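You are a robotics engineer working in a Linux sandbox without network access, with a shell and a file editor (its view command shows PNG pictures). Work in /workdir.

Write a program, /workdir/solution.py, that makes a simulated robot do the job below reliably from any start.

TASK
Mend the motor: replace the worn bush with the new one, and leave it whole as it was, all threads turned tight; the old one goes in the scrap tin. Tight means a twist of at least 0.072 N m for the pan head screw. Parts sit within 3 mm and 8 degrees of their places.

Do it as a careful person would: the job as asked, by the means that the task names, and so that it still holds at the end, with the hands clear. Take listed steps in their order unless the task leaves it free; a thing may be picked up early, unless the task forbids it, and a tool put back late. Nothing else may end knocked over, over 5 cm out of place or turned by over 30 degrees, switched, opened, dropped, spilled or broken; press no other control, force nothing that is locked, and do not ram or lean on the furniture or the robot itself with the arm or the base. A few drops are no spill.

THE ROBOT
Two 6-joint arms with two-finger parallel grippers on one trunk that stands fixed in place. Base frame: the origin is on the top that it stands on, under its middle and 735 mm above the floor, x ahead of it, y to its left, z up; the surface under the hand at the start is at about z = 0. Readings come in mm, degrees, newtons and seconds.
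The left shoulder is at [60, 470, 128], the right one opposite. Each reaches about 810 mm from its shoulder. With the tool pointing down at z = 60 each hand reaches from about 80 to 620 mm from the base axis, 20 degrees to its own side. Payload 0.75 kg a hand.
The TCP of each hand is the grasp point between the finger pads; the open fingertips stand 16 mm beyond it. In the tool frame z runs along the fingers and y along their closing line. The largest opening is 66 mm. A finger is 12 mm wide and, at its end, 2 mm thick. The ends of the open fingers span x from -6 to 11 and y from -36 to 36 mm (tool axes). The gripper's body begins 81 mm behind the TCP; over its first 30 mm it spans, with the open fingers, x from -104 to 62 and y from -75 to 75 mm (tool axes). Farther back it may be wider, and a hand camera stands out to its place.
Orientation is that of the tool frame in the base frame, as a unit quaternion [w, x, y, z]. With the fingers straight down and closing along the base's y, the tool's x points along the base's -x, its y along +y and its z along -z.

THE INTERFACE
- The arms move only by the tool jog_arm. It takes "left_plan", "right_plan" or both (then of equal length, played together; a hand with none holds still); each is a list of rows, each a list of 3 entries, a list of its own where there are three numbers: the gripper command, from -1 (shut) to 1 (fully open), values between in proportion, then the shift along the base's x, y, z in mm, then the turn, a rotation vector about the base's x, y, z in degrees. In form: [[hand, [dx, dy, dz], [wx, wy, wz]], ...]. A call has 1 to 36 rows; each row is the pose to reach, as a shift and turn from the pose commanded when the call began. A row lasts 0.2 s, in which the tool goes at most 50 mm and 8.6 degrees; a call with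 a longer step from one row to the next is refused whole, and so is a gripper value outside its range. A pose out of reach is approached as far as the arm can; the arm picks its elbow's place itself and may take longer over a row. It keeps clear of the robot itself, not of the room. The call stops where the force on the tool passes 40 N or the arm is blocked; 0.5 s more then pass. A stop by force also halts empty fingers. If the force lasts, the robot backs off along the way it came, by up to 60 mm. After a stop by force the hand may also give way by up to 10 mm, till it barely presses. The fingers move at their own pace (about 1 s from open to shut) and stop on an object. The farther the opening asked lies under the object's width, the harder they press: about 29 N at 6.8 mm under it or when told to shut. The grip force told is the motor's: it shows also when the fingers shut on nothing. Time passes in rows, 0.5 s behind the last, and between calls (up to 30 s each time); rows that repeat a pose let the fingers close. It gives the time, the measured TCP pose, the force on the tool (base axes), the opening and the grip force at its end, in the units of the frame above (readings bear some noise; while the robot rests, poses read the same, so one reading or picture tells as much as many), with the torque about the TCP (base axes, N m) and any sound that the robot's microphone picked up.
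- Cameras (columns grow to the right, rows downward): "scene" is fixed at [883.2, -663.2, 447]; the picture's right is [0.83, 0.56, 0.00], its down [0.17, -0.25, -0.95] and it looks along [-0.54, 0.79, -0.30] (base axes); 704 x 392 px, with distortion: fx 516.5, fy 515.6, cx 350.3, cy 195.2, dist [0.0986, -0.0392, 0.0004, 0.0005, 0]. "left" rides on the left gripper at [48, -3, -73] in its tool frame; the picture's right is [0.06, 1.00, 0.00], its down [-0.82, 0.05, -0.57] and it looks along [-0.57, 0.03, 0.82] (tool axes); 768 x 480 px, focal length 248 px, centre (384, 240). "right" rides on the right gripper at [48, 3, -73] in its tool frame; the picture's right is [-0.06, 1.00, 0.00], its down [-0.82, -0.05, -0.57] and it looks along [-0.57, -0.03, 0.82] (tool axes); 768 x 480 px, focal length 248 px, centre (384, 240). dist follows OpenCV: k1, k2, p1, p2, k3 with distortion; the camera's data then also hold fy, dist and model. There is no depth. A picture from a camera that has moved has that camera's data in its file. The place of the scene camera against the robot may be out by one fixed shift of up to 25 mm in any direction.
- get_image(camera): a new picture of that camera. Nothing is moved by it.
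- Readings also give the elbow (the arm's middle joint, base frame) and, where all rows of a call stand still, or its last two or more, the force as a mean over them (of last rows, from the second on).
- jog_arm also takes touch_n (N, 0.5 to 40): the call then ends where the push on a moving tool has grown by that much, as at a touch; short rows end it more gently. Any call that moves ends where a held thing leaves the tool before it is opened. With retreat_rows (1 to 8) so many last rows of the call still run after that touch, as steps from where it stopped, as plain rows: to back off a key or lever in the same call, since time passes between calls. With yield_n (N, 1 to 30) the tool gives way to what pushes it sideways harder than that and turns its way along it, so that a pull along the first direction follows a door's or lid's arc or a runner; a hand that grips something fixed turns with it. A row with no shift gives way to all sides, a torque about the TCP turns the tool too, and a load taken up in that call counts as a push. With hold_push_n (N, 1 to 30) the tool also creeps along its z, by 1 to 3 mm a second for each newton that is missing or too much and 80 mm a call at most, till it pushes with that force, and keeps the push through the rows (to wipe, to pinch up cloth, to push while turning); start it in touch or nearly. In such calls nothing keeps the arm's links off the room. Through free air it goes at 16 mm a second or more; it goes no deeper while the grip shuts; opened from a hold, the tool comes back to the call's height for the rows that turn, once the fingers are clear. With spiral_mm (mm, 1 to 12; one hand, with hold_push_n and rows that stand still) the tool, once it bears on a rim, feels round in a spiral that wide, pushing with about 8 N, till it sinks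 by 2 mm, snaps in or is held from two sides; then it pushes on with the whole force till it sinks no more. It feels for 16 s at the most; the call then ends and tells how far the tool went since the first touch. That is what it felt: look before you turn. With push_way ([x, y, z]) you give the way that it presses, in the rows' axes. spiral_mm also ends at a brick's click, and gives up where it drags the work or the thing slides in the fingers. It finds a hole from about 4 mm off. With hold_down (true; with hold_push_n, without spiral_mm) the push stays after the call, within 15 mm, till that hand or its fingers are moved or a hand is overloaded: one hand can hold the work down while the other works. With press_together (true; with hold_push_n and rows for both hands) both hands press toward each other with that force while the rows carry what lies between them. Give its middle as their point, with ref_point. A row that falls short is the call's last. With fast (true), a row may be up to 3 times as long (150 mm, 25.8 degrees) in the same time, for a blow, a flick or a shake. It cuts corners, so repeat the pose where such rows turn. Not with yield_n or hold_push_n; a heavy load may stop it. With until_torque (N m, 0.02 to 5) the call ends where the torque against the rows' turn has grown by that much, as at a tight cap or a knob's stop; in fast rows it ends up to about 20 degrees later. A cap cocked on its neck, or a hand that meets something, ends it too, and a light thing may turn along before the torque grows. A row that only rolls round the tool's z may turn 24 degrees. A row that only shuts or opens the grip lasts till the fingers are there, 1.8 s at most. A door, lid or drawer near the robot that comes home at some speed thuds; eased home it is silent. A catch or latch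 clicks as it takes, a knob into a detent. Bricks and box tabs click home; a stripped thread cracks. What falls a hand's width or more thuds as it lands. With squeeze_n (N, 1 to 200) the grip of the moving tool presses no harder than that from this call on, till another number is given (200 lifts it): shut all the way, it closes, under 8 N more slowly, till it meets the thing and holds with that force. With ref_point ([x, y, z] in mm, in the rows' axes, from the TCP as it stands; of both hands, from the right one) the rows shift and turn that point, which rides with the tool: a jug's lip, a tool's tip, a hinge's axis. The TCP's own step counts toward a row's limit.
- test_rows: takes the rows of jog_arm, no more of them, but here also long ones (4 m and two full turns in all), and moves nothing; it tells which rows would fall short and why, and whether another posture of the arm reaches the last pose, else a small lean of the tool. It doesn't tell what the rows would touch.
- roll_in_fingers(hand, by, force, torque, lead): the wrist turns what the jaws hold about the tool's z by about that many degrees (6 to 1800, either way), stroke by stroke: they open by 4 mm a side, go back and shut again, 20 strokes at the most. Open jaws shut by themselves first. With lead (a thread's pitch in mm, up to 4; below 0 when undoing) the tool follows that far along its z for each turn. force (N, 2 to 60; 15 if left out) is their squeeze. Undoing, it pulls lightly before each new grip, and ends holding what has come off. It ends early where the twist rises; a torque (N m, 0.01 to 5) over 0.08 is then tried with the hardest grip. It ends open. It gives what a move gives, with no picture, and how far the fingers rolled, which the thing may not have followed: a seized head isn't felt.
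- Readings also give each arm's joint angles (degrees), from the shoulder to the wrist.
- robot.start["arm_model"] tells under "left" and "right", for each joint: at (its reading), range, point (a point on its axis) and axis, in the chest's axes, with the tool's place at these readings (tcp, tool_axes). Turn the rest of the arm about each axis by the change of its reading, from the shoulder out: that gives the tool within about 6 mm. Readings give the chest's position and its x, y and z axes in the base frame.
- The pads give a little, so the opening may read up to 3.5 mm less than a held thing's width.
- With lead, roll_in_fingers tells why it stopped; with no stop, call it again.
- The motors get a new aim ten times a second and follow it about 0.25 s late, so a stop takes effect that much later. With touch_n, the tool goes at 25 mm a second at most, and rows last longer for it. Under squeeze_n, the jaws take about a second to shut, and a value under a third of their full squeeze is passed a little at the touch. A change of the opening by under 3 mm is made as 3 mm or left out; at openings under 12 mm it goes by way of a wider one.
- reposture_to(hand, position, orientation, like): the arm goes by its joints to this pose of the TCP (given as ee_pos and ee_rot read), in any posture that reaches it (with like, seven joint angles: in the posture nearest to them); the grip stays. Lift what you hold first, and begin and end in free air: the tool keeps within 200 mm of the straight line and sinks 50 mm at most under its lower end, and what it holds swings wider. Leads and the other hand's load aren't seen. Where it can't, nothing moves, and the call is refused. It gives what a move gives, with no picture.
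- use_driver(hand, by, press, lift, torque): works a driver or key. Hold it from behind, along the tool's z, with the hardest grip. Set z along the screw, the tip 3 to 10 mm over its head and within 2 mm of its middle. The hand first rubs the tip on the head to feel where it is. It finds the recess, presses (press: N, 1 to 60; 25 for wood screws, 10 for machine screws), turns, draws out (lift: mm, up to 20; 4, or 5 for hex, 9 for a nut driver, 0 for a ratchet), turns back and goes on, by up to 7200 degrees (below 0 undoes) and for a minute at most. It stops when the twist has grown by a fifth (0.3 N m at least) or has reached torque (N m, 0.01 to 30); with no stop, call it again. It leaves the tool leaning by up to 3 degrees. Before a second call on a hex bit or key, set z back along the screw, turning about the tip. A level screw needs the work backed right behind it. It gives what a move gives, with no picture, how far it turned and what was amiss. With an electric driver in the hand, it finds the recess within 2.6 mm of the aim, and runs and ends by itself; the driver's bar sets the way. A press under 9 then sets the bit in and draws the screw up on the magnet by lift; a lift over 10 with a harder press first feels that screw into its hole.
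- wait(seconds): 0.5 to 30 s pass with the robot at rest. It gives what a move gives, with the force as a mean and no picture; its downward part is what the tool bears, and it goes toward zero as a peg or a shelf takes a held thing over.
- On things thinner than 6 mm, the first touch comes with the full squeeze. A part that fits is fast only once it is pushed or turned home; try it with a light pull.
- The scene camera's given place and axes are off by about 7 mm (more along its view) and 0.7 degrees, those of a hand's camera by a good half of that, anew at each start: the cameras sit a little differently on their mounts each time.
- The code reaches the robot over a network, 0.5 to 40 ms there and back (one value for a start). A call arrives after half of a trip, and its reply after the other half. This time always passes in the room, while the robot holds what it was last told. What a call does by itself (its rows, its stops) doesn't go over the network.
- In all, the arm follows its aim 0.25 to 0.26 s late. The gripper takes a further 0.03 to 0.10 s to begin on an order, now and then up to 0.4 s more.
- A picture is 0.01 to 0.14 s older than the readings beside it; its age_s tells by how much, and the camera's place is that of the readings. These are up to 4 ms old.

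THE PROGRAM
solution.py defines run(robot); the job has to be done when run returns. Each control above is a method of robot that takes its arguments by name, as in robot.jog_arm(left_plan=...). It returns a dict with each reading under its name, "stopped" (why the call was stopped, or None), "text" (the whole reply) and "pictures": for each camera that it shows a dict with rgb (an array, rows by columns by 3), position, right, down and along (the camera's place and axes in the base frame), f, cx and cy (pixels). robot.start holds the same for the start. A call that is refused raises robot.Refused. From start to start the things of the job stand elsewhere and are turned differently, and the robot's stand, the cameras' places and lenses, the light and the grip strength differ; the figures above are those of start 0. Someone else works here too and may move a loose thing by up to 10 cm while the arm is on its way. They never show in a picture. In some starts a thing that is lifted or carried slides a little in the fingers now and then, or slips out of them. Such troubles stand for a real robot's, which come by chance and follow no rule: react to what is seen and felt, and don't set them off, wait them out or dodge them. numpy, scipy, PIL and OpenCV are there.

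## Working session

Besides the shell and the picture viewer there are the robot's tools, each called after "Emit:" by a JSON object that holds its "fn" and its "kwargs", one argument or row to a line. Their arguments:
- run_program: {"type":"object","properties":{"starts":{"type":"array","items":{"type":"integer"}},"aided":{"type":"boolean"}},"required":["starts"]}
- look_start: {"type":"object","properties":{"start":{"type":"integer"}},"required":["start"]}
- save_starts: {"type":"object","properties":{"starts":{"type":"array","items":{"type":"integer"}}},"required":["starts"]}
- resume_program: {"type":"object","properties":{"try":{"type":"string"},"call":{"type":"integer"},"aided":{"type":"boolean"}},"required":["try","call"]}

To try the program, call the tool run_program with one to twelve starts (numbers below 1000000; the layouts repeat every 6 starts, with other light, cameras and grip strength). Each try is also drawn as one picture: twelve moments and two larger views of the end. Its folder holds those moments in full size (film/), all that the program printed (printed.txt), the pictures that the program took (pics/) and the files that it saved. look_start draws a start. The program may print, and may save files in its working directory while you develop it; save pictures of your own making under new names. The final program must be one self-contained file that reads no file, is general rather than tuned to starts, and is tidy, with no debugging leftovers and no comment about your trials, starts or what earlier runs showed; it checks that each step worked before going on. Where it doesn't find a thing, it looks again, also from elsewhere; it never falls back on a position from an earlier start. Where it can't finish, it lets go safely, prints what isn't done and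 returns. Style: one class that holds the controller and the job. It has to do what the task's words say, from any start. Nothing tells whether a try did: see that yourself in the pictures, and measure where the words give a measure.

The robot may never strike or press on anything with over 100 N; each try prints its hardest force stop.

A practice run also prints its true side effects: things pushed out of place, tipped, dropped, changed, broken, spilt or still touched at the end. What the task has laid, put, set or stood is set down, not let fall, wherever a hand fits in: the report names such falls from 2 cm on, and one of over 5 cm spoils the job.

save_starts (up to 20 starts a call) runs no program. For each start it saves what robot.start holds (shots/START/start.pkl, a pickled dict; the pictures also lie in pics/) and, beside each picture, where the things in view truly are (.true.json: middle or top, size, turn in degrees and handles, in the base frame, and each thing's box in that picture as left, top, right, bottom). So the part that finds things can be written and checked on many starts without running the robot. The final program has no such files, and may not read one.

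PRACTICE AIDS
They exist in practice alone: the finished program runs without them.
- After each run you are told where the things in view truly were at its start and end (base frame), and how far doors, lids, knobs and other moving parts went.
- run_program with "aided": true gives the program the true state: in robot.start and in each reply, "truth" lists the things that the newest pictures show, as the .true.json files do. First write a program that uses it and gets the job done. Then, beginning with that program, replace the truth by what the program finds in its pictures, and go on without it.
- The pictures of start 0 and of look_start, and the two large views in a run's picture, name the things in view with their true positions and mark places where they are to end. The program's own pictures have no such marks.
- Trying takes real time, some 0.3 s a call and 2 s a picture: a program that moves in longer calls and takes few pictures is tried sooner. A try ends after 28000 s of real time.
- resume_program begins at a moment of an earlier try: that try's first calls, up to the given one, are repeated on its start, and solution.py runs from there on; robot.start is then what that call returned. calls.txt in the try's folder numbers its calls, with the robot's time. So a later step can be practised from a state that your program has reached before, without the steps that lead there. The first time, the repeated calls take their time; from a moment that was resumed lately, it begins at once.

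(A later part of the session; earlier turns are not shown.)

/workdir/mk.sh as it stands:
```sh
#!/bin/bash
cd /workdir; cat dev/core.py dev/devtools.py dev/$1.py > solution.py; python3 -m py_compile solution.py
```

```bash
cd /workdir && sed -n 1290,1723p dev/core.py; cat dev/devtools.py; cat dev/exp36.py
```

```text
        raise Unfinished(f"the {ring.name} could not be put in the tin")

    # ---------------------------------------------------------------- cap

    def cap_in_hand(self, view, cap):
        """Corrects the place and axes of the held cap's top in the tool's frame by its vents."""
        top, axes = view["tcp"] + view["tool"] @ cap.top, view["tool"] @ cap.axes
        found = self.find_cap(view, top[2], top)
        if found is None:
            self.log("cap in hand not seen")
            return cap
        seen = found[1] @ about_z(90 * round(wrap(bearing(axes[:, 0]) - bearing(found[1][:, 0])) / 90))
        self.log("cap in hand", found[0] - top, turn_of(seen @ axes.T), len(found[2]))
        return Cap(view["tool"].T @ (found[0] - view["tcp"]), view["tool"].T @ seen)

    def cap_yaw(self, hand, place, seen=None):
        """The yaw that the cap has at a place, as it swings with the arm; or the nearest one that fits the axes seen."""
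        yaw = self.motor[3] + bearing(place - self.shoulder[hand]) - bearing(self.motor[:3] - self.shoulder[hand])
        return yaw if seen is None else yaw + wrap(bearing(seen[:, 0]) - yaw, 90)

    def grip_cap(self, hand, top, yaw):
        """Grips the cap by its boss. Gives how it is held, or None."""
        if not self.grasp_upright(hand, BOSS, top, self.facing_out(hand, top, CAP_LEAN)):
            return None
        view = self.look(hand)
        return self.cap_in_hand(view, Cap(self.in_tool(hand, top), view["tool"].T @ about_z(yaw)))

    def carry_cap(self, hand, cap, top):
        """Carries the cap over the shaft's height till its top is at a place. Gives the tool's axes there."""
        (origin, first), last = self.pose(hand, cap.top), about_z(self.cap_yaw(hand, top)) @ cap.axes.T
        self.bring(hand, cap.top, [(np.r_[origin[:2], CAP_CLEAR_Z], first), (np.r_[top[:2], CAP_CLEAR_Z], last), (top, last)])
        return last

    def locate_cap(self, hand):
        """Finds the cap on the board: from close above where it was left, else from higher up and all round.
        Gives its top's middle and its yaw."""
        level = BOARD_Z + CAP_HEIGHT
        near = np.r_[self.places[BOSS][:2], level]
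        search = self.views_round(hand, near)
        while True:
            if near is not None and np.linalg.norm(near[:2] - self.motor[:2]) > 120:
                self.set_gap(hand, BOSS.opening)
                self.go_over(hand, near + 65 * UP, CAP_LEAN, CAP_ROLL)
                found = self.find_cap(self.look(hand), level, near)
                if found is not None and abs(found[0][2] - level) < 12:
                    self.places[BOSS] = np.r_[found[0][:2], BOARD_Z]
                    return np.r_[found[0][:2], level], self.cap_yaw(hand, near, found[1])
            view = next(search, None)
            if view is None:
                raise Unfinished("the cap was not found standing on the board")
            found = self.find_cap(view, level)
            near = None if found is None else np.r_[found[0][:2], level]

    def sight_cap_from_above(self, hand):
        for gap, short in ((BOSS.opening, 0), (FULL_GAP, 25), (FULL_GAP, 50)):
            self.set_gap(hand, gap)
            self.go_over(hand, self.on_shaft(SHAFT_Z + 20) + polar(short, bearing(self.shoulder[hand] - self.motor[:3])), CAP_LEAN, CAP_ROLL)
            found = self.sight_cap(hand)
            if found:
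                break
        return found

    def lift_cap(self, hand):
        """Lifts the cap off the motor, its loose screws hanging in it; if the motor hangs on, undoes them further.
        Gives how the cap is held, or None if it is not on the motor."""
        for _ in range(4):
            found = self.sight_cap_from_above(hand)
            if found is None:
                return None
            cap = self.grip_cap(hand, found[0], self.cap_yaw(hand, self.motor[:3], found[1]))
            if cap is None:
                continue
            top, axes = self.pose(hand, cap.top)
            self.glide(hand, top + 16 * UP, axes, cap.top, step=3, free=False)
            self.log("cap lift", self.pose(hand, cap.top)[0] - top, self.reading[hand + "_ft_force"])
            if self.pose(hand, cap.top)[0][2] < top[2] + 11:
                self.glide(hand, top - UP, axes, cap.top, step=3, free=False)
                self.let_go(hand)
                for angle in SCREW_ANGLES:
                    self.spin_screw(hand, angle, -1, 500, THREAD_LENGTH - 1)
            elif self.draw_off(hand, cap.top, about_z(self.motor[3]) @ cap.axes.T, CAP_CLEAR_Z - 6):
                return cap
        raise Unfinished("the cap does not come off")

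    def stand_cap(self, hand, cap):
        top = self.beside_motor(LAYOUT[BOSS]) + CAP_HEIGHT * UP
        self.land(hand, top, self.carry_cap(hand, cap, top + 12 * UP), cap.top)

    def park_cap(self, hand):
        """Takes the cap from the motor, or from wherever it has got to, and sees that it stands on its place."""
        for _ in range(6):
            with suppress(Slipped):
                cap = self.is_at_shaft(BOSS) and self.lift_cap(hand)
                if not cap:
                    top, yaw = self.locate_cap(hand)
                    if np.linalg.norm(self.places[BOSS] - self.beside_motor(LAYOUT[BOSS])) < 18:
                        return top
                    cap = self.grip_cap(hand, top, yaw)
                if cap:
                    self.stand_cap(hand, cap)
        raise Unfinished("the cap could not be laid out")

    def take_cap_off(self, hand):
        self.places[BOSS] = self.on_shaft(BOARD_Z)
        self.park_cap(hand)

    def sight_screw(self, hand, near, reach):
        return self.find_screw(self.look_down(hand, near, 130), near, reach)

    def search_screw(self, hand):
        for view in self.views_round(hand, self.beside_motor((20, -190))):
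            found = self.find_screw(view, np.r_[view["tcp"][:2], BOARD_Z], 130)
            if found and self.lean_for(hand, found[0], CAP_ROLL, 13.0) == 13.0:
                found = self.sight_screw(hand, found[0], 24)
                if found:
                    return found
        raise Unfinished("a screw that fell out of the cap was not found")

    def take_stray(self, hand, ground, axis):
        """Moves a screw off the cap's top, slanting clear of the boss; close beside that, it is gripped by its ends."""
        across, outward = np.cross(UP, axis), (ground - self.places[BOSS]) * [1, 1, 0]
        slant = 12 * np.cross(UP, unit(outward))
        if np.linalg.norm(outward + [10 * across, -10 * across], axis=1).min() > 24:
            self.move_to_stage(hand, SCREW_HEAD, ground - 2 * axis, axis, slant)
        else:
            self.move_to_stage(hand, SCREW_ENDS, ground - SCREW_LENGTH / 2 * axis, across, slant)

    def insert_screw(self, hand, ground, axis, hole):
        """Takes a staged screw by its head and hangs it in a hole of the parked cap."""
        if not self.grasp_aslant(hand, SCREW_HEAD, ground, axis):
            return
        axis = unit(self.pose(hand)[1].T @ (axis + 0.17 * UP) * [1, 0, 1])
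        tip = self.in_tool(hand, ground + SCREW_HEAD.radius * UP) * [1, 0, 1] - (SCREW_LENGTH + 2) * axis
        self.log("screw in hand", tip, axis, self.gap(hand))
        axes = self.upright(hand, axis, hole, CAP_ROLL)
        self.poise(hand, hole, axes)
        found = self.find_cap(self.look(hand), hole[2], self.places[BOSS])
        if found is not None:
            hole = min(found[0] + polar(SCREW_CIRCLE, SCREW_ANGLES) @ found[1].T, key=lambda each: np.linalg.norm(each - hole))
        self.glide(hand, hole + 4 * UP, axes, tip, step=8, free=False)
        self.settle(hand, hole + 3 * UP, axes, tip, within=0.5, height=1.5, tries=10)
        if self.press_down(hand, hole - 4 * UP, axes, tip, hole[2] - 2, (0.8, 1.3, 1.8, 2.3)):
            self.press_down(hand, hole - 10 * UP, axes, tip, hole[2] - 7, (0.8, 1.3))
        self.let_go(hand)

    def restore_screws(self, hand):
        """Sees that a screw hangs in each hole of the parked cap, and puts back any that has been thrown out."""
        for _ in range(24):
            with suppress(Slipped):
                near = self.places[BOSS] + CAP_HEIGHT * UP
                view = self.look_down(hand, near, 145)
                found = self.find_cap(view, near[2], near)
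                if found is None or np.linalg.norm(found[0] - near) > 12:
                    self.park_cap(hand)
                    continue
                holes, stray = self.survey_cap(view, *found[:2])
                if not holes and not stray:
                    return
                lying = holes and self.sight_screw(hand, self.beside_motor(STAGE[hand]), 40)
                if stray and not lying:
                    self.take_stray(hand, *stray)
                    continue
                lying = lying or self.search_screw(hand)
                if self.is_staged(hand, *lying):
                    self.insert_screw(hand, *lying, holes[0])
                else:
                    self.move_to_stage(hand, SCREW_HEAD, *lying)
        raise Unfinished("a screw that fell out of the cap could not be put back")

    def screw_heads(self, view, feet, axis):
        """How far each screw's head is seen from where it is expected, and whether it was seen at all."""
        offsets, shares = [], []
        for foot in feet:
            fits = [self.fit_ring(view, SCREW_HEAD, foot + start, [1.5, 1.5, 0.01, 0.01, 0.01], axis)
                    for start in np.r_[[[0, 0, 0]], polar(1.3, [0, 120, 240])]]
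            seen, _, share = max(fits, key=lambda fit: fit[2])
            offsets.append(seen - foot)
            shares.append(share)
        self.log("heads", np.array(offsets)[:, :2].round(1).tolist(), np.array(shares))
        return np.array(offsets), np.array(shares) > 0.7

    def screw_tips(self, view, cap):
        """The middle and axes of the tips of the screws that hang in the cap's wide holes, in the tool's frame."""
        top, axes = view["tcp"] + view["tool"] @ cap.top, view["tool"] @ cap.axes
        holes = polar(SCREW_CIRCLE, SCREW_ANGLES)
        offsets, seen = self.screw_heads(view, top + holes @ axes.T, axes[:, 2])
        offsets = offsets @ axes * seen[:, None] * [1, 1, 0]

        def misses(values):
            return np.linalg.norm(offsets - np.r_[values[:2], 0] - np.radians(values[2]) * np.cross(UP, holes), axis=1) * seen

        values = least_squares(lambda v: np.r_[misses(v) ** 2, 0.05 * v], np.zeros(3)).x
        self.log("pattern", values, misses(values))
        return cap.top + cap.axes @ np.r_[values[:2], -SCREW_LENGTH], cap.axes @ about_z(values[2])

    def watch_cap(self, hand):
        """Brings a hand's camera level with the cap, where it sees all four screws against the room, and looks."""
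        side = self.motor[3] + 90 * np.sign(self.shoulder[hand][1])
        axes = leaning(side + 210, 80)
        camera = self.motor[:3] + polar(135, side, 11)
        self.set_gap(hand, 4)
        self.glide(hand, camera - 70 * axes[:, 2] + 30 * UP, axes, CAMERA_AT[hand], step=20)
        self.glide(hand, camera, axes, CAMERA_AT[hand], step=10)
        self.settle(hand, camera, axes, CAMERA_AT[hand], within=2.0, height=1.5, tries=8)
        return self.look(hand)

    def stop_watching(self, hand):
        place = self.pose(hand, CAMERA_AT[hand])[0]
        self.glide(hand, self.pose(hand)[0] + polar(80, bearing(place - self.motor[:3]), 40))
        self.glide(hand, self.resting_place(hand), self.attitude(hand, self.resting_place(hand)))

    def dip_cap(self, hand, tips, pattern):
        """Lowers the cap by the smallest taps of the shoulder till its screws reach into the posts.
        While their tips are still clear, the wrist keeps them over the holes."""
        rest, eagerness = self.aim[hand].copy(), 0.5
        for _ in range(30):
            middle, axes = self.pose(hand, tips)
            levels = middle[2] + polar(SCREW_CIRCLE, SCREW_ANGLES) @ (axes @ pattern)[2]
            self.log("tap", eagerness, middle - self.on_shaft(POST_Z), wrap(bearing(axes @ pattern[:, 0]) - self.motor[3]), np.ptp(levels))
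            if levels.max() < POST_Z - 2.6:
                return
            joints = self.joints[hand]
            if levels.min() > POST_Z:
                position, _, jacobian = self.forward(hand, joints + self.errors[hand][:6])
                lever = jacobian[:3, 3:] + np.radians(np.cross(jacobian[3:, 3:].T, middle - position)).T
                miss = np.r_[self.motor[:2] - middle[:2], wrap(self.motor[3] - bearing(axes @ pattern[:, 0]))]
                rest[3:] += 0.4 * np.linalg.solve(np.r_[lever[:2], jacobian[5:, 3:]], miss)
            rest[1] = joints[1] + (self.band(hand, joints) + self.band_shift[hand]).mean(0)[1]
            self.send(hand, [np.r_[rest[0], self.height_tap(hand, -eagerness), rest[2:]], rest.copy()])
            sunk = middle[2] - self.pose(hand, tips)[0][2]
            eagerness += 0.5 * (int(sunk < 0.5) - int(sunk > 1.8))

    def head_heights(self, hand, cap, empty):
        """How high each screw stands over the held cap: seen from the side, by what it hides of an empty view.
        Also gives the places of their holes."""
        view = self.look(empty["hand"])
        now, room = (cv2.GaussianBlur(np.log(each["rgb"] + 25), (0, 0), 0.7) for each in (view, empty))
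        now -= np.median((now - room)[np.abs(room.mean(2) - 4.9) < 0.5], axis=0)
        darkest, brightest = cv2.erode(room, None), cv2.dilate(room, None)
        top, axes = self.pose(hand, cap.top)
        holes = top + polar(SCREW_CIRCLE, SCREW_ANGLES) @ (axes @ cap.axes).T
        across, levels = unit(np.cross(UP, top - view["at"])), np.arange(0, 11, 0.25)

        def hidden(middle, half_width):
            cut = middle + np.arange(-half_width, half_width + 0.1, 0.25)[:, None] * across + levels[:, None, None] * UP
            seen, behind = colours(now, project(view, cut)), project(empty, cut - view["at"] + empty["at"])
            change = np.maximum(seen - colours(brightest, behind), colours(darkest, behind) - seen).max(2)
            return (change > 0.12).astype(np.float32)

        boss = np.where(np.abs(np.arange(-19, 19.1, 0.25)) < 16.5, 1.0, -1.0)
        aside = np.correlate(hidden(top, 25)[levels > 7].mean(0) - 0.5, boss).argmax() / 4 - 6
        heights = [np.max(levels * (cv2.blur(hidden(hole + aside * across, 3.5), (9, 3)).max(1) > 0.6)) for hole in holes]
        self.log("heights", np.array(heights), holes[:, 2] - CAP_Z, aside)
        return np.array(heights), holes

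    def enter_screws(self, hand, cap, empty):
        """Dips the cap till each screw is in its post; one that has missed it is pushed up and stands proud.
        Gives how the cap is held, or None."""
        for _ in range(3):
            view = self.look(hand)
            cap = self.cap_in_hand(view, cap)
            tips, pattern = self.screw_tips(view, cap)
            self.settle(hand, self.on_shaft(POST_Z + 5.5), about_z(self.motor[3]) @ pattern.T, tips, within=0.9, height=2.0, angle=1.3)
            hanging, holes = self.head_heights(hand, cap, empty)
            unraised = hanging[np.linalg.norm(holes - empty["at"], axis=1).argsort()[:2]].min()
            self.dip_cap(hand, tips, pattern)
            heights, holes = self.head_heights(hand, cap, empty)
            seats = holes[:, 2] + heights - unraised
            entered, missed = np.maximum(holes[:, 2], CAP_Z + THREAD_LENGTH), POST_Z + SCREW_LENGTH
            self.log("VERDICT", seats - entered, missed - entered)
            if np.all((seats > holes[:, 2] - 2) & (seats < (entered + missed) / 2 + 0.2)):
                return cap
            self.send(hand, [np.r_[self.aim[hand][0], self.height_tap(hand, 7), self.aim[hand][2:]]])
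        return None

    def work_cap_down(self, hand, cap):
        """Stirs the held cap, lightly at first and then bearing on it, till its skirt drops over the motor's rim."""
        axes, limit = about_z(self.motor[3]) @ cap.axes.T, CAP_Z + 0.7
        self.press_down(hand, self.on_shaft(CAP_Z - 3), axes, cap.top, limit, (0.6, 1.0))
        for step in range(24):
            self.log("working", self.pose(hand, cap.top)[0] - self.on_shaft(CAP_Z), self.reading[hand + "_ft_force"])
            if self.pose(hand, cap.top)[0][2] < limit:
                return
            self.follow(hand, [(self.on_shaft(CAP_Z - 4) + polar(1.4 + step / 20, 45 * step), axes)], cap.top, free=False)

    def seat_cap(self, hand, cap):
        """Works the cap home, lets go and looks whether it sits low and level."""
        for _ in range(4):
            if cap:
                with suppress(Slipped):
                    self.work_cap_down(hand, cap)
                    self.let_go(hand)
            found = self.sight_cap_from_above(hand)
            if found is not None and found[0][2] < CAP_Z + 1.0 and np.linalg.norm(turn_of(found[1])[:2]) < 1.1:
                return
            cap = self.grip_cap(hand, self.motor[:3], self.motor[3])
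        raise Unfinished("the cap does not go home")

    def lower_cap(self, hand, helper, cap):
        """Lowers the held cap over the shaft while the other hand's camera watches its screws enter their posts.
        Gives how the cap is held then, or None if they did not."""
        try:
            empty = self.watch_cap(helper)
            cap = self.cap_in_hand(self.look(hand), cap)
            self.glide(hand, self.on_shaft(CAP_Z + 21), about_z(self.motor[3]) @ cap.axes.T, cap.top, step=8, free=False)
            return self.enter_screws(hand, cap, empty)
        finally:
            self.stop_watching(helper)

    def put_cap_on(self, hand, helper):
        """Takes the cap from the board and seats it on the motor, with each screw in its post."""
        for attempt in range(6):
            with suppress(Slipped):
                if attempt:
                    self.park_cap(hand)
                self.restore_screws(hand)
                self.set_gap(hand, BOSS.opening)
                self.sight_shaft(hand, CAP_LEAN, CAP_ROLL)
                cap = self.grip_cap(hand, *self.locate_cap(hand))
                if cap is None:
                    continue
                axes = self.carry_cap(hand, cap, self.on_shaft(CAP_CLEAR_Z))
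                entered = self.lower_cap(hand, helper, cap)
                if entered:
                    return self.seat_cap(hand, entered)
                if self.draw_off(hand, cap.top, axes, CAP_CLEAR_Z - 6):
                    self.stand_cap(hand, cap)
        raise Unfinished("the cap's screws could not be brought into their posts")

    # ---------------------------------------------------------------- survey

    def find_motor(self):
        for x, y in LOOKOUTS:
            self.travel("right", np.array([x, y, SAFE_Z]), 8.0, 0.0)
            found = self.find_cap(self.look("right"), CAP_Z)
            self.log("lookout", x, y, None if found is None else (found[0], len(found[2])))
            if found is not None and len(found[2]) >= 20:
                return np.r_[found[0][:2], CAP_Z, bearing(found[1][:, 0])]
        raise Unfinished("the motor was not found")

    def learn_arm(self, hand, motor):
        """Calibrates an arm from its fingertips over the bare board and from views of the cap."""
        side = np.sign(self.shoulder[hand][1])
        for dx, dy, z in ((-40, 200, 90), (-20, 240, 70), (-60, 170, 70), (0, 200, 110), (-50, 260, 60), (-30, 180, 130)):
            place = np.r_[motor[:2] + [dx, side * (dy - 20 * (side + 1))], z]
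            self.travel(hand, np.r_[place[:2], max(z, self.pose(hand)[0][2])], 0.0, 0.0)
            self.travel(hand, place, 0.0, 0.0)
            view = self.look(hand)
            corners = self.find_fingertips(view)
            self.log("fingertips", hand, corners is not None)
            if corners is not None:
                break
        else:
            raise Unfinished(f"the {hand} camera does not make out the fingertips")
        self.wood[hand] = np.median(hue(tones(view, np.r_[view["tcp"][:2], BOARD_Z] + level_grid(15, 3))), (0, 1))
        fingertips, sightings = [(view, corners)], []
        self.calibrate(hand, fingertips, sightings, motor)
        self.rise(hand, SAFE_Z, step=25.0)
        back = unit((self.shoulder[hand] - motor[:3]) * [1, 1, 0])
        for short, height, lean, roll in CAP_VIEWS[hand]:
            self.travel(hand, motor[:3] + short * back + height * UP, lean, roll)
            view = self.look(hand)
            found = self.find_cap(view, CAP_Z, motor[:3])
            self.log("  vents", None if found is None else len(found[2]))
            if found is not None:
                sightings.append((view, found[2], found[3]))
                motor = self.calibrate(hand, fingertips, sightings, motor)
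        if len(sightings) < 4:
            raise Unfinished(f"the {hand} camera does not make out the cap")
        return motor

    def survey(self):
        """Calibrates both arms on the motor, and swings them about their bases till they agree on its place."""
        for hand in HANDS:
            self.fix_aim(hand)
        self.withdraw("left")
        right = self.learn_arm("right", self.find_motor())
        self.withdraw("right")
        left = self.learn_arm("left", right)
        self.withdraw("left")
        arms = {"left": left[:3] - self.shoulder["left"], "right": right[:3] - self.shoulder["right"]}
        swings = np.degrees(np.linalg.solve(np.c_[np.cross(UP, arms["left"]), np.cross(arms["right"], UP)][:2], (right - left)[:2]))
        for hand, swing in zip(HANDS, swings):
            self.errors[hand][0] += swing * self.chain[hand]["axes"][0, 2]
        self.motor = np.r_[self.shoulder["right"] + about_z(swings[1]) @ arms["right"], right[3] + swings[1]]
        self.log("SURVEY", swings, self.motor)

    # ---------------------------------------------------------------- the job

    def steps(self):
        """The job in its order: what each step is called, its method and its arguments."""
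        screws = list(enumerate(SCREW_ANGLES, 1))
        return [
            ("find the motor", self.survey),
            *((f"undo screw {number}", self.undo_screw, "right", angle) for number, angle in screws),
            ("take the cap off", self.take_cap_off, "right"),
            *((f"take the {ring.name} off", self.take_off, "right", ring) for ring in (SLINGER, RETAINER, FELT, WORN_BUSH)),
            ("make way for the left hand", self.withdraw, "right"),
            ("put the worn bush in the scrap tin", self.scrap, "left", WORN_BUSH),
            ("fetch the new bush", self.hand_over, "left", NEW_BUSH),
            *((f"put the {ring.name} on", self.put_on, "right", ring) for ring in (NEW_BUSH, FELT, RETAINER, SLINGER)),
            ("put the cap on", self.put_cap_on, "right", "left"),
            *((f"tighten screw {number}", self.tighten_screw, "right", angle) for number, angle in screws),
            ("take the hand away", self.withdraw, "right")]

    def stand_down(self, hand):
        """Lowers what a hand holds till it bears on something, lets go of it and withdraws."""
        try:
            if self.load[hand]:
                place, lean = self.pose(hand)[0], self.lean_and_roll(hand)[0]
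                for z in np.arange(place[2] - 6, BOARD_Z - 6, -6):
                    self.travel(hand, np.r_[place[:2], z], lean, step=3, free=False)
                    if self.pose(hand)[0][2] > z + 7:
                        break
            self.let_go(hand, self.gap(hand) + 10)
            self.withdraw(hand)
        except (Unfinished, self.robot.Refused) as reason:
            print(f"The {hand} hand is not clear: {reason}.")

    def mend(self):
        steps = self.steps()
        for done, (_, method, *arguments) in enumerate(steps):
            try:
                method(*arguments)
            except (Unfinished, self.robot.Refused) as reason:
                for hand in HANDS:
                    self.stand_down(hand)
                print(f"Stopped: {reason}. Not done: {'; '.join(step[0] for step in steps[done:])}.")
                return
        print("The new bush is in, the motor is whole with its screws tight, and the worn bush is in the scrap tin.")


def run(robot):
    MotorRepair(robot).mend()


import pickle, time, traceback, glob
np.set_printoptions(precision=2, suppress=True, linewidth=220)
class Counted:
    def __init__(s, r): s.r=r; s.n=0; s.start=r.start; s.Refused=r.Refused; s.truth=None; s.f=None
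    def __getattr__(s, k):
        f=getattr(s.r,k)
        def g(**kw):
            o=f(**kw); s.n+=1
            if o.get('truth'): s.truth=o['truth']
            return o
        return g
class Dev(MotorRepair):
    def __init__(s, robot, resume=None):
        s.lf=open('log.txt','w'); s.snaps=0; s.views=[]; s.rec=[]; s.t0=time.time(); s.verbose=False
        r=Counted(robot)
        if resume:
            st=pickle.load(open(resume,'rb')); r.n=st.pop('n'); s.__dict__.update(st); s.robot=r; s.load={h:None for h in HANDS}; s.places={q:st.get('places',{})[q.name] for q in (SLINGER,FELT,RETAINER,WORN_BUSH,NEW_BUSH,BOSS,SCREW_HEAD) if q.name in st.get('places',{})}
        else: super().__init__(r)
    def log(s,*a):
        if not s.verbose and isinstance(a[0],str) and a[0].startswith('  '): return
        print(f'[{s.robot.n} {s.reading["t"]:.0f}s]',*[round(float(x),2) if isinstance(x,(float,np.floating)) else x for x in a],file=s.lf,flush=True)
    def note(s,reply):
        o=super().note(reply)
        if 'heard' in reply.get('text',''): s.log('HEARD',reply['text'].partition('heard:')[2].split('\n')[0],reply.get('heard'))
        return o
    def send(s,hand,aims,gaps=None,**o):
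        q0=s.joints[hand].copy(); a0=s.aim[hand].copy(); ok=super().send(hand,aims,gaps,**o); r=s.reading
        s.rec.append(dict(hand=hand,q0=q0,a0=a0,aims=np.array(aims),q=s.joints[hand].copy(),F=r[hand+'_ft_force'],M=r[hand+'_moment'],t=r['t'],ok=ok,n=s.robot.n,gap=s.gap(hand))); return ok
    def look(s,hand):
        v=super().look(hand); v['id']=len(s.views)
        s.views.append(dict(v,rgb=v['rgb'].astype(np.uint8),n=s.robot.n,truth=s.robot.truth,motor=None if s.motor is None else s.motor.copy(),errors=s.errors[hand].copy())); s.log('view',v['id'],hand,'tip',v['tcp']+v['tool']@TIP,'gap',v['gap']); return v
    def tr(s,*names):
        T=s.robot.truth
        if isinstance(T,dict): T=T.get('things',T)
        return [(t['name'][-8:],t.get('centre'),t.get('yaw'),t.get('tilt')) for t in (T or []) if any(n in t['name'] for n in names) and 'centre' in t]
    def screw_heads_(s,view,feet,axis):
        s.log('true heads',[(t['centre'],t['tilt']) for t in s.robot.truth or [] if ('head' in t['name'] or 'cap' in t['name']) and 'centre' in t]); return super().screw_heads(view,feet,axis)
    def st(s,h,tag=''):
        o=s.reading; p,R=s.pose(h)
        s.log(tag,'tip',p,'z',R[:,2],'q',s.joints[h],'F',o[h+'_ft_force'],'M',o[h+'_moment'],'gap',o[h+'_finger_gap'],o[h+'_gripper_force'],o['stopped'] or '')
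    def extra(s):
        return ' | '.join(l for l in s.reading['text'].split('\n') if not l.startswith(('left_','right_','t:','chest')))
    def checkpoint(s,name):
        st={k:v for k,v in s.__dict__.items() if k not in('robot','lf','views','t0','verbose','rec','load')}; st['n']=s.robot.n
        st['reading']={k:v for k,v in s.reading.items() if k!='pictures'}
        st={k:({kk.name:vv for kk,vv in v.items()} if k=='places' else v) for k,v in st.items()}
        pickle.dump(st,open(f'ck_{name}.pkl','wb')); s.log('CHECKPOINT',name,'call',s.robot.n)
    def guarded(s,f):
        try: f()
        except Exception: s.log(traceback.format_exc())
        s.log('real',time.time()-s.t0); pickle.dump(s.views,open('views.pkl','wb')); pickle.dump((s.rec,s.chain),open('rec.pkl','wb'))
def T(s,*n):
    return [(t['name'][-8:],t['centre'],t['yaw'],t['tilt']) for t in s.robot.truth or [] if any(k in t['name'] for k in n) and 'centre' in t]
class D2(Dev):
    def let_go(s,hand,gap=None):
        r=s.load[hand]; super().let_go(hand,gap)
        if r: s.look(hand); s.log('LEFT',r.name,T(s,r.name.split()[-1].replace('screw','head')))
def trial(s,name,f):
    s.log('=====',name)
    try: f()
    except Exception:
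        s.log(traceback.format_exc()[-700:]); s.stand_down('right'); s.stand_down('left')
    s.checkpoint(name)
def topple(s,ring,place,heading,hand='right'):
    held=s.pick_up(hand,ring); s.carry(hand,held,place+25*UP)
    ax=leaning(heading,-32 if ring.height>10 else 10); s.glide(hand,place+(ring.radius+14)*UP,ax,held.foot); s.let_go(hand)
def go(s):
    s.places[BOSS]=np.r_[s.parked_cap[:2],12]; s.wood={'left':np.array([0.21,0.05,-0.26]),'right':np.array([0.23,0.06,-0.29])}
    trial(s,'park',lambda:s.park_cap('right'))
    s.withdraw('right')
    trial(s,'worn',lambda:(edge(s,WORN_BUSH,'left'),shove(s,WORN_BUSH,'left',(345,70),40),s.scrap('left',WORN_BUSH)))
    s.log('TRUTH',T(s,'bush'))
    trial(s,'new',lambda:(s.hand_over('left',NEW_BUSH),edge(s,NEW_BUSH,'right'),shove(s,NEW_BUSH,'right',(440,-165),-70),s.put_on('right',NEW_BUSH)))
def edge(s,ring,h):
    s.lay_out(h,ring,STAGE[h]); g=s.places[ring]
    s.grasp_aslant(h,ring,g,-UP)
    middle=s.in_tool(h,g+ring.height/2*UP)*[1,0,1]; place=s.beside_motor(STAGE[h])+ring.radius*UP; axes=leaning(STAGE_HEADING,42,180)
    s.poise(h,place,axes); s.land(h,place,axes,middle)
def shove(s,ring,h,xy,roll):
    g,a=s.locate(h,ring); grip=s.grip_for(h,g,a); s.go_over(h,g+60*UP,*grip)
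    s.grasp(h,ring,g+2*UP,19,s.attitude(h,g,*grip)); p=np.r_[xy,14.]; s.go_over(h,p+40*UP,12,roll); s.land(h,p,s.attitude(h,p,12,roll),PAD)
def run(robot):
    s=D2(robot,'/workdir/runs/057_start105/ck_way.pkl'); s.guarded(lambda: go(s))
```

```bash
cd /workdir && cp dev/core.py dev/core_v10.py && ./mk.sh full
```

```text
(no output)
```

Emit:
{"fn": "run_program", "kwargs": {
  "starts": [120,121,122,123,124,125,126,127,128,129,130,131],
  "aided": true
}}

```text
start 120: the program ran to its end; ended at 2387 s after 1310 calls; force stops 0; side effects: none; picture: runs/064_start120/film.png
truly, at the start (base frame, mm): new bush middle [480.0, 100.0, 22.0], turned 90.0 degrees; oil slinger middle [430.0, -50.0, 114.0], turned 90.0 degrees; vented end cap middle [430.0, -50.0, 104.0], turned 90.0 degrees; pan head screw middle [405.0, -25.0, 110.0], turned 90.0 degrees; pan head screw middle [405.0, -75.0, 110.0], turned 90.0 degrees; pan head screw middle [455.0, -75.0, 110.0], turned 90.0 degrees; pan head screw middle [455.0, -25.0, 110.0], turned 90.0 degrees; scrap tin top [390.0, 250.0, 16.0], turned 90.0 degrees; motor leaflet middle [170.0, -113.0, 133.0], turned 88.0 degrees; scrap tin middle [390.0, 250.0, 23.0], turned 90.0 degrees; customer motor middle [415.0, -50.0, 87.0], turned 90.0 degrees; motor service board middle [460.0, -50.0, 19.0], turned 90.0 degrees; service screwdriver middle [560.0, 240.0, 27.0], turned -90.0 degrees
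truly, at the end (base frame, mm): oil slinger middle [427.0, -49.0, 114.0], turned 83.0 degrees; vented end cap middle [428.0, -49.0, 103.0], turned 90.0 degrees; pan head screw middle [402.0, -24.0, 110.0], turned 86.0 degrees; pan head screw middle [402.0, -75.0, 110.0], turned 163.0 degrees; pan head screw middle [453.0, -74.0, 110.0], turned 29.0 degrees; pan head screw middle [453.0, -23.0, 110.0], turned -142.0 degrees; worn bush middle [392.0, 250.0, 26.0], turned 123.0 degrees; scrap tin top [390.0, 250.0, 16.0], turned 90.0 degrees; scrap tin middle [390.0, 250.0, 23.0], turned 90.0 degrees; service screwdriver middle [560.0, 240.0, 27.0], turned -90.0 degrees; customer motor middle [413.0, -49.0, 87.0], turned 90.0 degrees; motor leaflet middle [170.0, -113.0, 133.0], turned 88.0 degrees; motor service board middle [460.0, -50.0, 19.0], turned 90.0 degrees

start 121: the program ran to its end; ended at 2383 s after 1346 calls; force stops 0; side effects: none; picture: runs/064_start121/film.png
truly, at the start (base frame, mm): new bush middle [480.0, 100.0, 22.0], turned 90.0 degrees; oil slinger middle [430.0, -50.0, 114.0], turned 90.0 degrees; vented end cap middle [430.0, -50.0, 104.0], turned 90.0 degrees; bush retainer middle [430.0, -50.0, 95.0], turned 90.0 degrees; pan head screw middle [405.0, -25.0, 110.0], turned 90.0 degrees; pan head screw middle [405.0, -75.0, 110.0], turned 90.0 degrees; pan head screw middle [455.0, -75.0, 110.0], turned 90.0 degrees; pan head screw middle [455.0, -25.0, 110.0], turned 90.0 degrees; scrap tin top [390.0, 250.0, 16.0], turned 90.0 degrees; motor leaflet middle [164.0, -117.0, 133.0], turned 90.0 degrees; scrap tin middle [390.0, 250.0, 23.0], turned 90.0 degrees; customer motor middle [415.0, -50.0, 87.0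], turned 90.0 degrees; motor service board middle [460.0, -50.0, 19.0], turned 90.0 degrees; service screwdriver middle [560.0, 240.0, 27.0], turned -90.0 degrees
truly, at the end (base frame, mm): oil slinger middle [428.0, -50.0, 114.0], turned 81.0 degrees; vented end cap middle [428.0, -50.0, 103.0], turned 91.0 degrees; pan head screw middle [403.0, -24.0, 110.0], turned 76.0 degrees; pan head screw middle [403.0, -75.0, 110.0], turned -29.0 degrees; pan head screw middle [454.0, -75.0, 110.0], turned 35.0 degrees; pan head screw middle [454.0, -24.0, 110.0], turned 22.0 degrees; worn bush middle [389.0, 249.0, 26.0], turned 123.0 degrees; scrap tin top [390.0, 250.0, 16.0], turned 90.0 degrees; scrap tin middle [390.0, 250.0, 23.0], turned 90.0 degrees; service screwdriver middle [560.0, 240.0, 27.0], turned -90.0 degrees; customer motor middle [413.0, -50.0, 87.0], turned 91.0 degrees; motor leaflet middle [164.0, -117.0, 133.0], turned 90.0 degrees; motor service board middle [460.0, -50.0, 19.0], turned 90.0 degrees

start 122: the program ran to its end; ended at 2519 s after 1386 calls; force stops 0; side effects: none; picture: runs/064_start122/film.png
truly, at the start (base frame, mm): new bush middle [480.0, 100.0, 22.0], turned 90.0 degrees; oil slinger middle [430.0, -50.0, 114.0], turned 90.0 degrees; vented end cap middle [430.0, -50.0, 104.0], turned 90.0 degrees; pan head screw middle [405.0, -24.0, 110.0], turned 90.0 degrees; pan head screw middle [405.0, -75.0, 110.0], turned 90.0 degrees; pan head screw middle [455.0, -75.0, 110.0], turned 90.0 degrees; pan head screw middle [455.0, -24.0, 110.0], turned 90.0 degrees; scrap tin top [390.0, 250.0, 16.0], turned 90.0 degrees; motor leaflet middle [175.0, -35.0, 133.0], turned 88.0 degrees; scrap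 tin middle [390.0, 250.0, 23.0], turned 90.0 degrees; customer motor middle [415.0, -50.0, 87.0], turned 90.0 degrees; service screwdriver middle [560.0, 240.0, 27.0], turned -90.0 degrees; motor service board middle [460.0, -50.0, 19.0], turned 90.0 degrees
truly, at the end (base frame, mm): oil slinger middle [427.0, -49.0, 114.0], turned 85.0 degrees; vented end cap middle [427.0, -50.0, 103.0], turned 90.0 degrees; pan head screw middle [401.0, -24.0, 110.0], turned 132.0 degrees; pan head screw middle [402.0, -75.0, 110.0], turned 126.0 degrees; pan head screw middle [453.0, -75.0, 110.0], turned 135.0 degrees; pan head screw middle [452.0, -24.0, 110.0], turned -69.0 degrees; worn bush middle [392.0, 249.0, 26.0], turned 123.0 degrees; scrap tin top [390.0, 250.0, 16.0], turned 90.0 degrees; scrap tin middle [390.0, 250.0, 23.0], turned 90.0 degrees; service screwdriver middle [560.0, 240.0, 27.0], turned -90.0 degrees; customer motor middle [412.0, -49.0, 87.0], turned 90.0 degrees; motor service board middle [460.0, -50.0, 19.0], turned 90.0 degrees; motor leaflet middle [175.0, -35.0, 133.0], turned 88.0 degrees

start 123: the program ran to its end; ended at 2495 s after 1411 calls; force stops 0; side effects: none; picture: runs/064_start123/film.png
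truly, at the start (base frame, mm): new bush middle [480.0, 100.0, 22.0], turned 90.0 degrees; oil slinger middle [430.0, -50.0, 114.0], turned 90.0 degrees; vented end cap middle [430.0, -50.0, 104.0], turned 90.0 degrees; bush retainer middle [430.0, -50.0, 95.0], turned 90.0 degrees; pan head screw middle [405.0, -24.0, 110.0], turned 90.0 degrees; pan head screw middle [405.0, -75.0, 110.0], turned 90.0 degrees; pan head screw middle [455.0, -75.0, 110.0], turned 90.0 degrees; pan head screw middle [455.0, -24.0, 110.0], turned 90.0 degrees; scrap tin top [390.0, 250.0, 16.0], turned 90.0 degrees; motor leaflet middle [180.0, -73.0, 133.0], turned 88.0 degrees; customer motor middle [415.0, -50.0, 87.0], turned 90.0 degrees; scrap tin middle [390.0, 250.0, 23.0], turned 90.0 degrees; motor service board middle [460.0, -50.0, 19.0], turned 90.0 degrees; service screwdriver middle [560.0, 240.0, 27.0], turned -90.0 degrees
truly, at the end (base frame, mm): vented end cap middle [431.0, -49.0, 103.0], turned 90.0 degrees; pan head screw middle [405.0, -23.0, 110.0], turned 100.0 degrees; pan head screw middle [405.0, -74.0, 110.0], turned -139.0 degrees; pan head screw middle [456.0, -74.0, 110.0], turned -106.0 degrees; pan head screw middle [456.0, -23.0, 110.0], turned 139.0 degrees; worn bush middle [390.0, 249.0, 26.0], turned 123.0 degrees; scrap tin top [390.0, 251.0, 16.0], turned 90.0 degrees; scrap tin middle [390.0, 251.0, 23.0], turned 90.0 degrees; service screwdriver middle [560.0, 241.0, 27.0], turned -90.0 degrees; customer motor middle [415.0, -49.0, 87.0], turned 90.0 degrees; motor leaflet middle [180.0, -73.0, 133.0], turned 88.0 degrees; motor service board middle [460.0, -49.0, 19.0], turned 90.0 degrees

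start 124: the program ran to its end; ended at 2282 s after 1287 calls; force stops 0; side effects: none; picture: runs/064_start124/film.png
truly, at the start (base frame, mm): new bush middle [480.0, 100.0, 22.0], turned 90.0 degrees; oil slinger middle [430.0, -50.0, 114.0], turned 90.0 degrees; vented end cap middle [430.0, -50.0, 104.0], turned 90.0 degrees; bush retainer middle [430.0, -50.0, 95.0], turned 90.0 degrees; pan head screw middle [405.0, -25.0, 110.0], turned 90.0 degrees; pan head screw middle [405.0, -75.0, 110.0], turned 90.0 degrees; pan head screw middle [455.0, -75.0, 110.0], turned 90.0 degrees; pan head screw middle [455.0, -25.0, 110.0], turned 90.0 degrees; scrap tin top [390.0, 250.0, 16.0], turned 90.0 degrees; customer motor middle [415.0, -50.0, 87.0], turned 90.0 degrees; motor leaflet middle [167.0, -18.0, 133.0], turned 88.0 degrees; scrap tin middle [390.0, 250.0, 23.0], turned 90.0 degrees; motor service board middle [460.0, -50.0, 19.0], turned 90.0 degrees; service screwdriver middle [560.0, 240.0, 27.0], turned -90.0 degrees
truly, at the end (base frame, mm): vented end cap middle [426.0, -50.0, 103.0], turned 90.0 degrees; pan head screw middle [401.0, -24.0, 110.0], turned 88.0 degrees; pan head screw middle [401.0, -75.0, 110.0], turned 138.0 degrees; pan head screw middle [452.0, -75.0, 110.0], turned 115.0 degrees; pan head screw middle [452.0, -24.0, 110.0], turned 36.0 degrees; worn bush middle [390.0, 247.0, 26.0], turned 121.0 degrees; scrap tin top [390.0, 250.0, 16.0], turned 90.0 degrees; scrap tin middle [390.0, 250.0, 23.0], turned 90.0 degrees; service screwdriver middle [560.0, 240.0, 27.0], turned -90.0 degrees; customer motor middle [412.0, -50.0, 87.0], turned 90.0 degrees; motor service board middle [460.0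, -50.0, 19.0], turned 90.0 degrees; motor leaflet middle [167.0, -18.0, 133.0], turned 88.0 degrees

start 125: the program ran to its end; ended at 2506 s after 1385 calls; force stops 0; side effects: none; picture: runs/064_start125/film.png
truly, at the start (base frame, mm): new bush middle [480.0, 100.0, 22.0], turned 90.0 degrees; oil slinger middle [430.0, -50.0, 114.0], turned 90.0 degrees; vented end cap middle [430.0, -50.0, 104.0], turned 90.0 degrees; bush retainer middle [430.0, -50.0, 95.0], turned 90.0 degrees; pan head screw middle [405.0, -24.0, 110.0], turned 90.0 degrees; pan head screw middle [405.0, -75.0, 110.0], turned 90.0 degrees; pan head screw middle [455.0, -75.0, 110.0], turned 90.0 degrees; pan head screw middle [455.0, -24.0, 110.0], turned 90.0 degrees; scrap tin top [390.0, 250.0, 16.0], turned 90.0 degrees; motor leaflet middle [173.0, -116.0, 133.0], turned 89.0 degrees; customer motor middle [415.0, -50.0, 87.0], turned 90.0 degrees; scrap tin middle [390.0, 250.0, 23.0], turned 90.0 degrees; motor service board middle [460.0, -50.0, 19.0], turned 90.0 degrees; service screwdriver middle [560.0, 240.0, 27.0], turned -90.0 degrees
truly, at the end (base frame, mm): oil slinger middle [427.0, -48.0, 114.0], turned 83.0 degrees; vented end cap middle [428.0, -48.0, 103.0], turned 90.0 degrees; pan head screw middle [402.0, -23.0, 110.0], turned -64.0 degrees; pan head screw middle [402.0, -74.0, 110.0], turned 130.0 degrees; pan head screw middle [453.0, -74.0, 110.0], turned 104.0 degrees; pan head screw middle [453.0, -23.0, 110.0], turned 46.0 degrees; worn bush middle [391.0, 250.0, 26.0], turned 124.0 degrees; scrap tin top [390.0, 251.0, 16.0], turned 90.0 degrees; scrap tin middle [390.0, 251.0, 23.0], turned 90.0 degrees; service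 screwdriver middle [560.0, 241.0, 27.0], turned -90.0 degrees; customer motor middle [412.0, -49.0, 87.0], turned 90.0 degrees; motor leaflet middle [173.0, -116.0, 133.0], turned 89.0 degrees; motor service board middle [460.0, -49.0, 19.0], turned 90.0 degrees

start 126: the program ran to its end; ended at 2235 s after 1271 calls; force stops 0; side effects: none; picture: runs/064_start126/film.png
truly, at the start (base frame, mm): new bush middle [480.0, 100.0, 22.0], turned 90.0 degrees; oil slinger middle [430.0, -50.0, 114.0], turned 90.0 degrees; vented end cap middle [430.0, -50.0, 104.0], turned 90.0 degrees; pan head screw middle [405.0, -25.0, 110.0], turned 90.0 degrees; pan head screw middle [405.0, -75.0, 110.0], turned 90.0 degrees; pan head screw middle [455.0, -75.0, 110.0], turned 90.0 degrees; pan head screw middle [455.0, -25.0, 110.0], turned 90.0 degrees; scrap tin top [390.0, 250.0, 16.0], turned 90.0 degrees; motor leaflet middle [170.0, -113.0, 133.0], turned 88.0 degrees; customer motor middle [415.0, -50.0, 87.0], turned 90.0 degrees; motor service board middle [460.0, -50.0, 19.0], turned 90.0 degrees; scrap tin middle [390.0, 250.0, 23.0], turned 90.0 degrees; service screwdriver middle [560.0, 240.0, 27.0], turned -90.0 degrees
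truly, at the end (base frame, mm): oil slinger middle [428.0, -49.0, 114.0], turned 87.0 degrees; vented end cap middle [429.0, -49.0, 103.0], turned 90.0 degrees; pan head screw middle [402.0, -24.0, 110.0], turned -90.0 degrees; pan head screw middle [403.0, -75.0, 110.0], turned 100.0 degrees; pan head screw middle [454.0, -74.0, 110.0], turned 28.0 degrees; pan head screw middle [453.0, -24.0, 110.0], turned 79.0 degrees; worn bush middle [391.0, 250.0, 26.0], turned 122.0 degrees; scrap tin top [390.0, 250.0, 16.0], turned 90.0 degrees; scrap tin middle [390.0, 250.0, 23.0], turned 90.0 degrees; service screwdriver middle [560.0, 240.0, 27.0], turned -90.0 degrees; customer motor middle [413.0, -49.0, 87.0], turned 91.0 degrees; motor leaflet middle [170.0, -113.0, 133.0], turned 88.0 degrees; motor service board middle [460.0, -50.0, 19.0], turned 90.0 degrees

start 127: the program ran to its end; ended at 2328 s after 1298 calls; force stops 0; side effects: none; picture: runs/064_start127/film.png
truly, at the start (base frame, mm): new bush middle [480.0, 100.0, 22.0], turned 90.0 degrees; oil slinger middle [430.0, -50.0, 114.0], turned 90.0 degrees; vented end cap middle [430.0, -50.0, 104.0], turned 90.0 degrees; bush retainer middle [430.0, -50.0, 95.0], turned 90.0 degrees; pan head screw middle [405.0, -24.0, 110.0], turned 90.0 degrees; pan head screw middle [405.0, -75.0, 110.0], turned 90.0 degrees; pan head screw middle [455.0, -75.0, 110.0], turned 90.0 degrees; pan head screw middle [455.0, -24.0, 110.0], turned 90.0 degrees; scrap tin top [390.0, 250.0, 16.0], turned 90.0 degrees; customer motor middle [415.0, -50.0, 87.0], turned 90.0 degrees; motor leaflet middle [164.0, -117.0, 133.0], turned 90.0 degrees; motor service board middle [460.0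, -50.0, 19.0], turned 90.0 degrees; scrap tin middle [390.0, 250.0, 23.0], turned 90.0 degrees; service screwdriver middle [560.0, 240.0, 27.0], turned -90.0 degrees
truly, at the end (base frame, mm): oil slinger middle [429.0, -48.0, 114.0], turned 85.0 degrees; vented end cap middle [430.0, -50.0, 103.0], turned 91.0 degrees; pan head screw middle [403.0, -24.0, 110.0], turned 139.0 degrees; pan head screw middle [404.0, -75.0, 110.0], turned 158.0 degrees; pan head screw middle [455.0, -74.0, 110.0], turned 149.0 degrees; pan head screw middle [454.0, -23.0, 110.0], turned 84.0 degrees; worn bush middle [391.0, 249.0, 26.0], turned 125.0 degrees; scrap tin top [390.0, 250.0, 16.0], turned 90.0 degrees; scrap tin middle [390.0, 250.0, 23.0], turned 90.0 degrees; service screwdriver middle [560.0, 240.0, 27.0], turned -90.0 degrees; customer motor middle [414.0, -49.0, 87.0], turned 91.0 degrees; motor leaflet middle [164.0, -117.0, 133.0], turned 90.0 degrees; motor service board middle [460.0, -50.0, 19.0], turned 90.0 degrees

start 128: the program ran to its end; ended at 2428 s after 1333 calls; force stops 0; side effects: none; picture: runs/064_start128/film.png
truly, at the start (base frame, mm): new bush middle [480.0, 100.0, 22.0], turned 90.0 degrees; oil slinger middle [430.0, -50.0, 114.0], turned 90.0 degrees; vented end cap middle [430.0, -50.0, 104.0], turned 90.0 degrees; bush retainer middle [430.0, -50.0, 95.0], turned 90.0 degrees; pan head screw middle [405.0, -75.0, 110.0], turned 90.0 degrees; pan head screw middle [455.0, -75.0, 110.0], turned 90.0 degrees; pan head screw middle [455.0, -24.0, 110.0], turned 90.0 degrees; scrap tin top [390.0, 250.0, 16.0], turned 90.0 degrees; motor leaflet middle [175.0, -35.0, 133.0], turned 88.0 degrees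; customer motor middle [415.0, -50.0, 87.0], turned 90.0 degrees; scrap tin middle [390.0, 250.0, 23.0], turned 90.0 degrees; motor service board middle [460.0, -50.0, 19.0], turned 90.0 degrees; service screwdriver middle [560.0, 240.0, 27.0], turned -90.0 degrees
truly, at the end (base frame, mm): vented end cap middle [431.0, -49.0, 103.0], turned 90.0 degrees; pan head screw middle [404.0, -24.0, 110.0], turned -142.0 degrees; pan head screw middle [404.0, -75.0, 110.0], turned 130.0 degrees; pan head screw middle [455.0, -74.0, 110.0], turned -96.0 degrees; pan head screw middle [455.0, -23.0, 110.0], turned -37.0 degrees; worn bush middle [390.0, 249.0, 26.0], turned 121.0 degrees; scrap tin top [390.0, 250.0, 16.0], turned 90.0 degrees; scrap tin middle [390.0, 250.0, 23.0], turned 90.0 degrees; service screwdriver middle [560.0, 240.0, 27.0], turned -90.0 degrees; customer motor middle [415.0, -49.0, 87.0], turned 90.0 degrees; motor service board middle [460.0, -50.0, 19.0], turned 90.0 degrees; motor leaflet middle [175.0, -35.0, 133.0], turned 88.0 degrees

start 129: the program ran to its end; ended at 1402 s after 869 calls; force stops 0; side effects: none; picture: runs/064_start129/film.png
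truly, at the start (base frame, mm): new bush middle [480.0, 100.0, 22.0], turned 90.0 degrees; oil slinger middle [430.0, -50.0, 114.0], turned 90.0 degrees; vented end cap middle [430.0, -50.0, 104.0], turned 90.0 degrees; bush retainer middle [430.0, -50.0, 95.0], turned 90.0 degrees; pan head screw middle [405.0, -25.0, 110.0], turned 90.0 degrees; pan head screw middle [405.0, -75.0, 110.0], turned 90.0 degrees; pan head screw middle [455.0, -75.0, 110.0], turned 90.0 degrees; pan head screw middle [455.0, -25.0, 110.0], turned 90.0 degrees; scrap tin top [390.0, 250.0, 16.0], turned 90.0 degrees; motor leaflet middle [180.0, -73.0, 133.0], turned 88.0 degrees; customer motor middle [415.0, -50.0, 87.0], turned 90.0 degrees; scrap tin middle [390.0, 250.0, 23.0], turned 90.0 degrees; motor service board middle [460.0, -50.0, 19.0], turned 90.0 degrees; service screwdriver middle [560.0, 240.0, 27.0], turned -90.0 degrees
truly, at the end (base frame, mm): new bush middle [429.0, -50.0, 90.0], turned 61.0 degrees; oil slinger middle [428.0, -51.0, 162.0], turned 88.0 degrees; vented end cap middle [495.0, -321.0, 42.0], turned 63.0 degrees; bush retainer middle [429.0, -50.0, 95.0], turned 95.0 degrees; pan head screw middle [485.0, -286.0, 48.0], turned -146.0 degrees; pan head screw middle [461.0, -331.0, 48.0], turned 140.0 degrees; pan head screw middle [506.0, -355.0, 48.0], turned 94.0 degrees; pan head screw middle [531.0, -310.0, 48.0], turned 144.0 degrees; worn bush middle [391.0, 249.0, 26.0], turned 123.0 degrees; scrap tin top [390.0, 250.0, 16.0], turned 90.0 degrees; customer motor middle [414.0, -50.0, 87.0], turned 91.0 degrees; motor service board middle [460.0, -50.0, 19.0], turned 90.0 degrees; scrap tin middle [390.0, 250.0, 23.0], turned 90.0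 degrees; service screwdriver middle [560.0, 240.0, 27.0], turned -90.0 degrees; motor leaflet middle [180.0, -73.0, 133.0], turned 88.0 degrees

start 130: the program ran to its end; ended at 1922 s after 1270 calls; force stops 0; side effects: none; picture: runs/064_start130/film.png
truly, at the start (base frame, mm): new bush middle [480.0, 100.0, 22.0], turned 90.0 degrees; oil slinger middle [430.0, -50.0, 114.0], turned 90.0 degrees; vented end cap middle [430.0, -50.0, 104.0], turned 90.0 degrees; bush retainer middle [430.0, -50.0, 95.0], turned 90.0 degrees; pan head screw middle [405.0, -25.0, 110.0], turned 90.0 degrees; pan head screw middle [405.0, -75.0, 110.0], turned 90.0 degrees; pan head screw middle [455.0, -75.0, 110.0], turned 90.0 degrees; pan head screw middle [455.0, -25.0, 110.0], turned 90.0 degrees; scrap tin top [390.0, 250.0, 16.0], turned 90.0 degrees; customer motor middle [415.0, -50.0, 87.0], turned 90.0 degrees; motor leaflet middle [167.0, -18.0, 133.0], turned 88.0 degrees; scrap tin middle [390.0, 250.0, 23.0], turned 90.0 degrees; motor service board middle [460.0, -50.0, 19.0], turned 90.0 degrees; service screwdriver middle [560.0, 240.0, 27.0], turned -90.0 degrees
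truly, at the end (base frame, mm): oil slinger middle [430.0, -49.0, 114.0], turned 85.0 degrees; vented end cap middle [430.0, -49.0, 104.0], turned 91.0 degrees; bush retainer middle [430.0, -49.0, 95.0], turned 98.0 degrees; pan head screw middle [404.0, -24.0, 115.0], turned 32.0 degrees; pan head screw middle [384.0, -94.0, 21.0], turned -46.0 degrees; pan head screw middle [456.0, -74.0, 115.0], turned 167.0 degrees; pan head screw middle [455.0, -23.0, 115.0], turned -31.0 degrees; worn bush middle [392.0, 251.0, 26.0], turned 125.0 degrees; scrap tin top [390.0, 250.0, 16.0], turned 90.0 degrees; customer motor middle [415.0, -49.0, 87.0], turned 91.0 degrees; motor service board middle [460.0, -50.0, 19.0], turned 90.0 degrees; scrap tin middle [390.0, 250.0, 23.0], turned 90.0 degrees; motor leaflet middle [167.0, -18.0, 133.0], turned 88.0 degrees; service screwdriver middle [560.0, 240.0, 27.0], turned -90.0 degrees

start 131: the program ran to its end; ended at 1100 s after 595 calls; force stops 0; side effects: mo motor was pushed out of place; picture: runs/064_start131/film.png
truly, at the start (base frame, mm): new bush middle [480.0, 100.0, 22.0], turned 90.0 degrees; vented end cap middle [430.0, -50.0, 104.0], turned 90.0 degrees; pan head screw middle [405.0, -25.0, 110.0], turned 90.0 degrees; pan head screw middle [405.0, -75.0, 110.0], turned 90.0 degrees; pan head screw middle [455.0, -75.0, 110.0], turned 90.0 degrees; pan head screw middle [455.0, -25.0, 110.0], turned 90.0 degrees; scrap tin top [390.0, 250.0, 16.0], turned 90.0 degrees; motor leaflet middle [173.0, -116.0, 133.0], turned 89.0 degrees; customer motor middle [415.0, -50.0, 87.0], turned 90.0 degrees; scrap tin middle [390.0, 250.0, 23.0], turned 90.0 degrees; motor service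 board middle [460.0, -50.0, 19.0], turned 90.0 degrees; service screwdriver middle [560.0, 240.0, 27.0], turned -90.0 degrees
truly, at the end (base frame, mm): new bush middle [480.0, 100.0, 22.0], turned 90.0 degrees; oil slinger middle [374.0, -200.0, 16.0], turned 81.0 degrees; vented end cap middle [501.0, -321.0, 42.0], turned 60.0 degrees; bush retainer middle [385.0, -265.0, 27.0], turned 75.0 degrees; pan head screw middle [493.0, -286.0, 48.0], turned 98.0 degrees; pan head screw middle [467.0, -331.0, 48.0], turned 115.0 degrees; pan head screw middle [537.0, -312.0, 48.0], turned -163.0 degrees; worn bush middle [441.0, -44.0, 97.0], turned 83.0 degrees; scrap tin top [390.0, 250.0, 16.0], turned 90.0 degrees; customer motor middle [426.0, -44.0, 98.0], turned 90.0 degrees; motor service board middle [460.0, -50.0, 19.0], turned 90.0 degrees; scrap tin middle [390.0, 250.0, 23.0], turned 90.0 degrees; motor leaflet middle [173.0, -116.0, 133.0], turned 89.0 degrees; service screwdriver middle [560.0, 240.0, 27.0], turned -90.0 degrees
```

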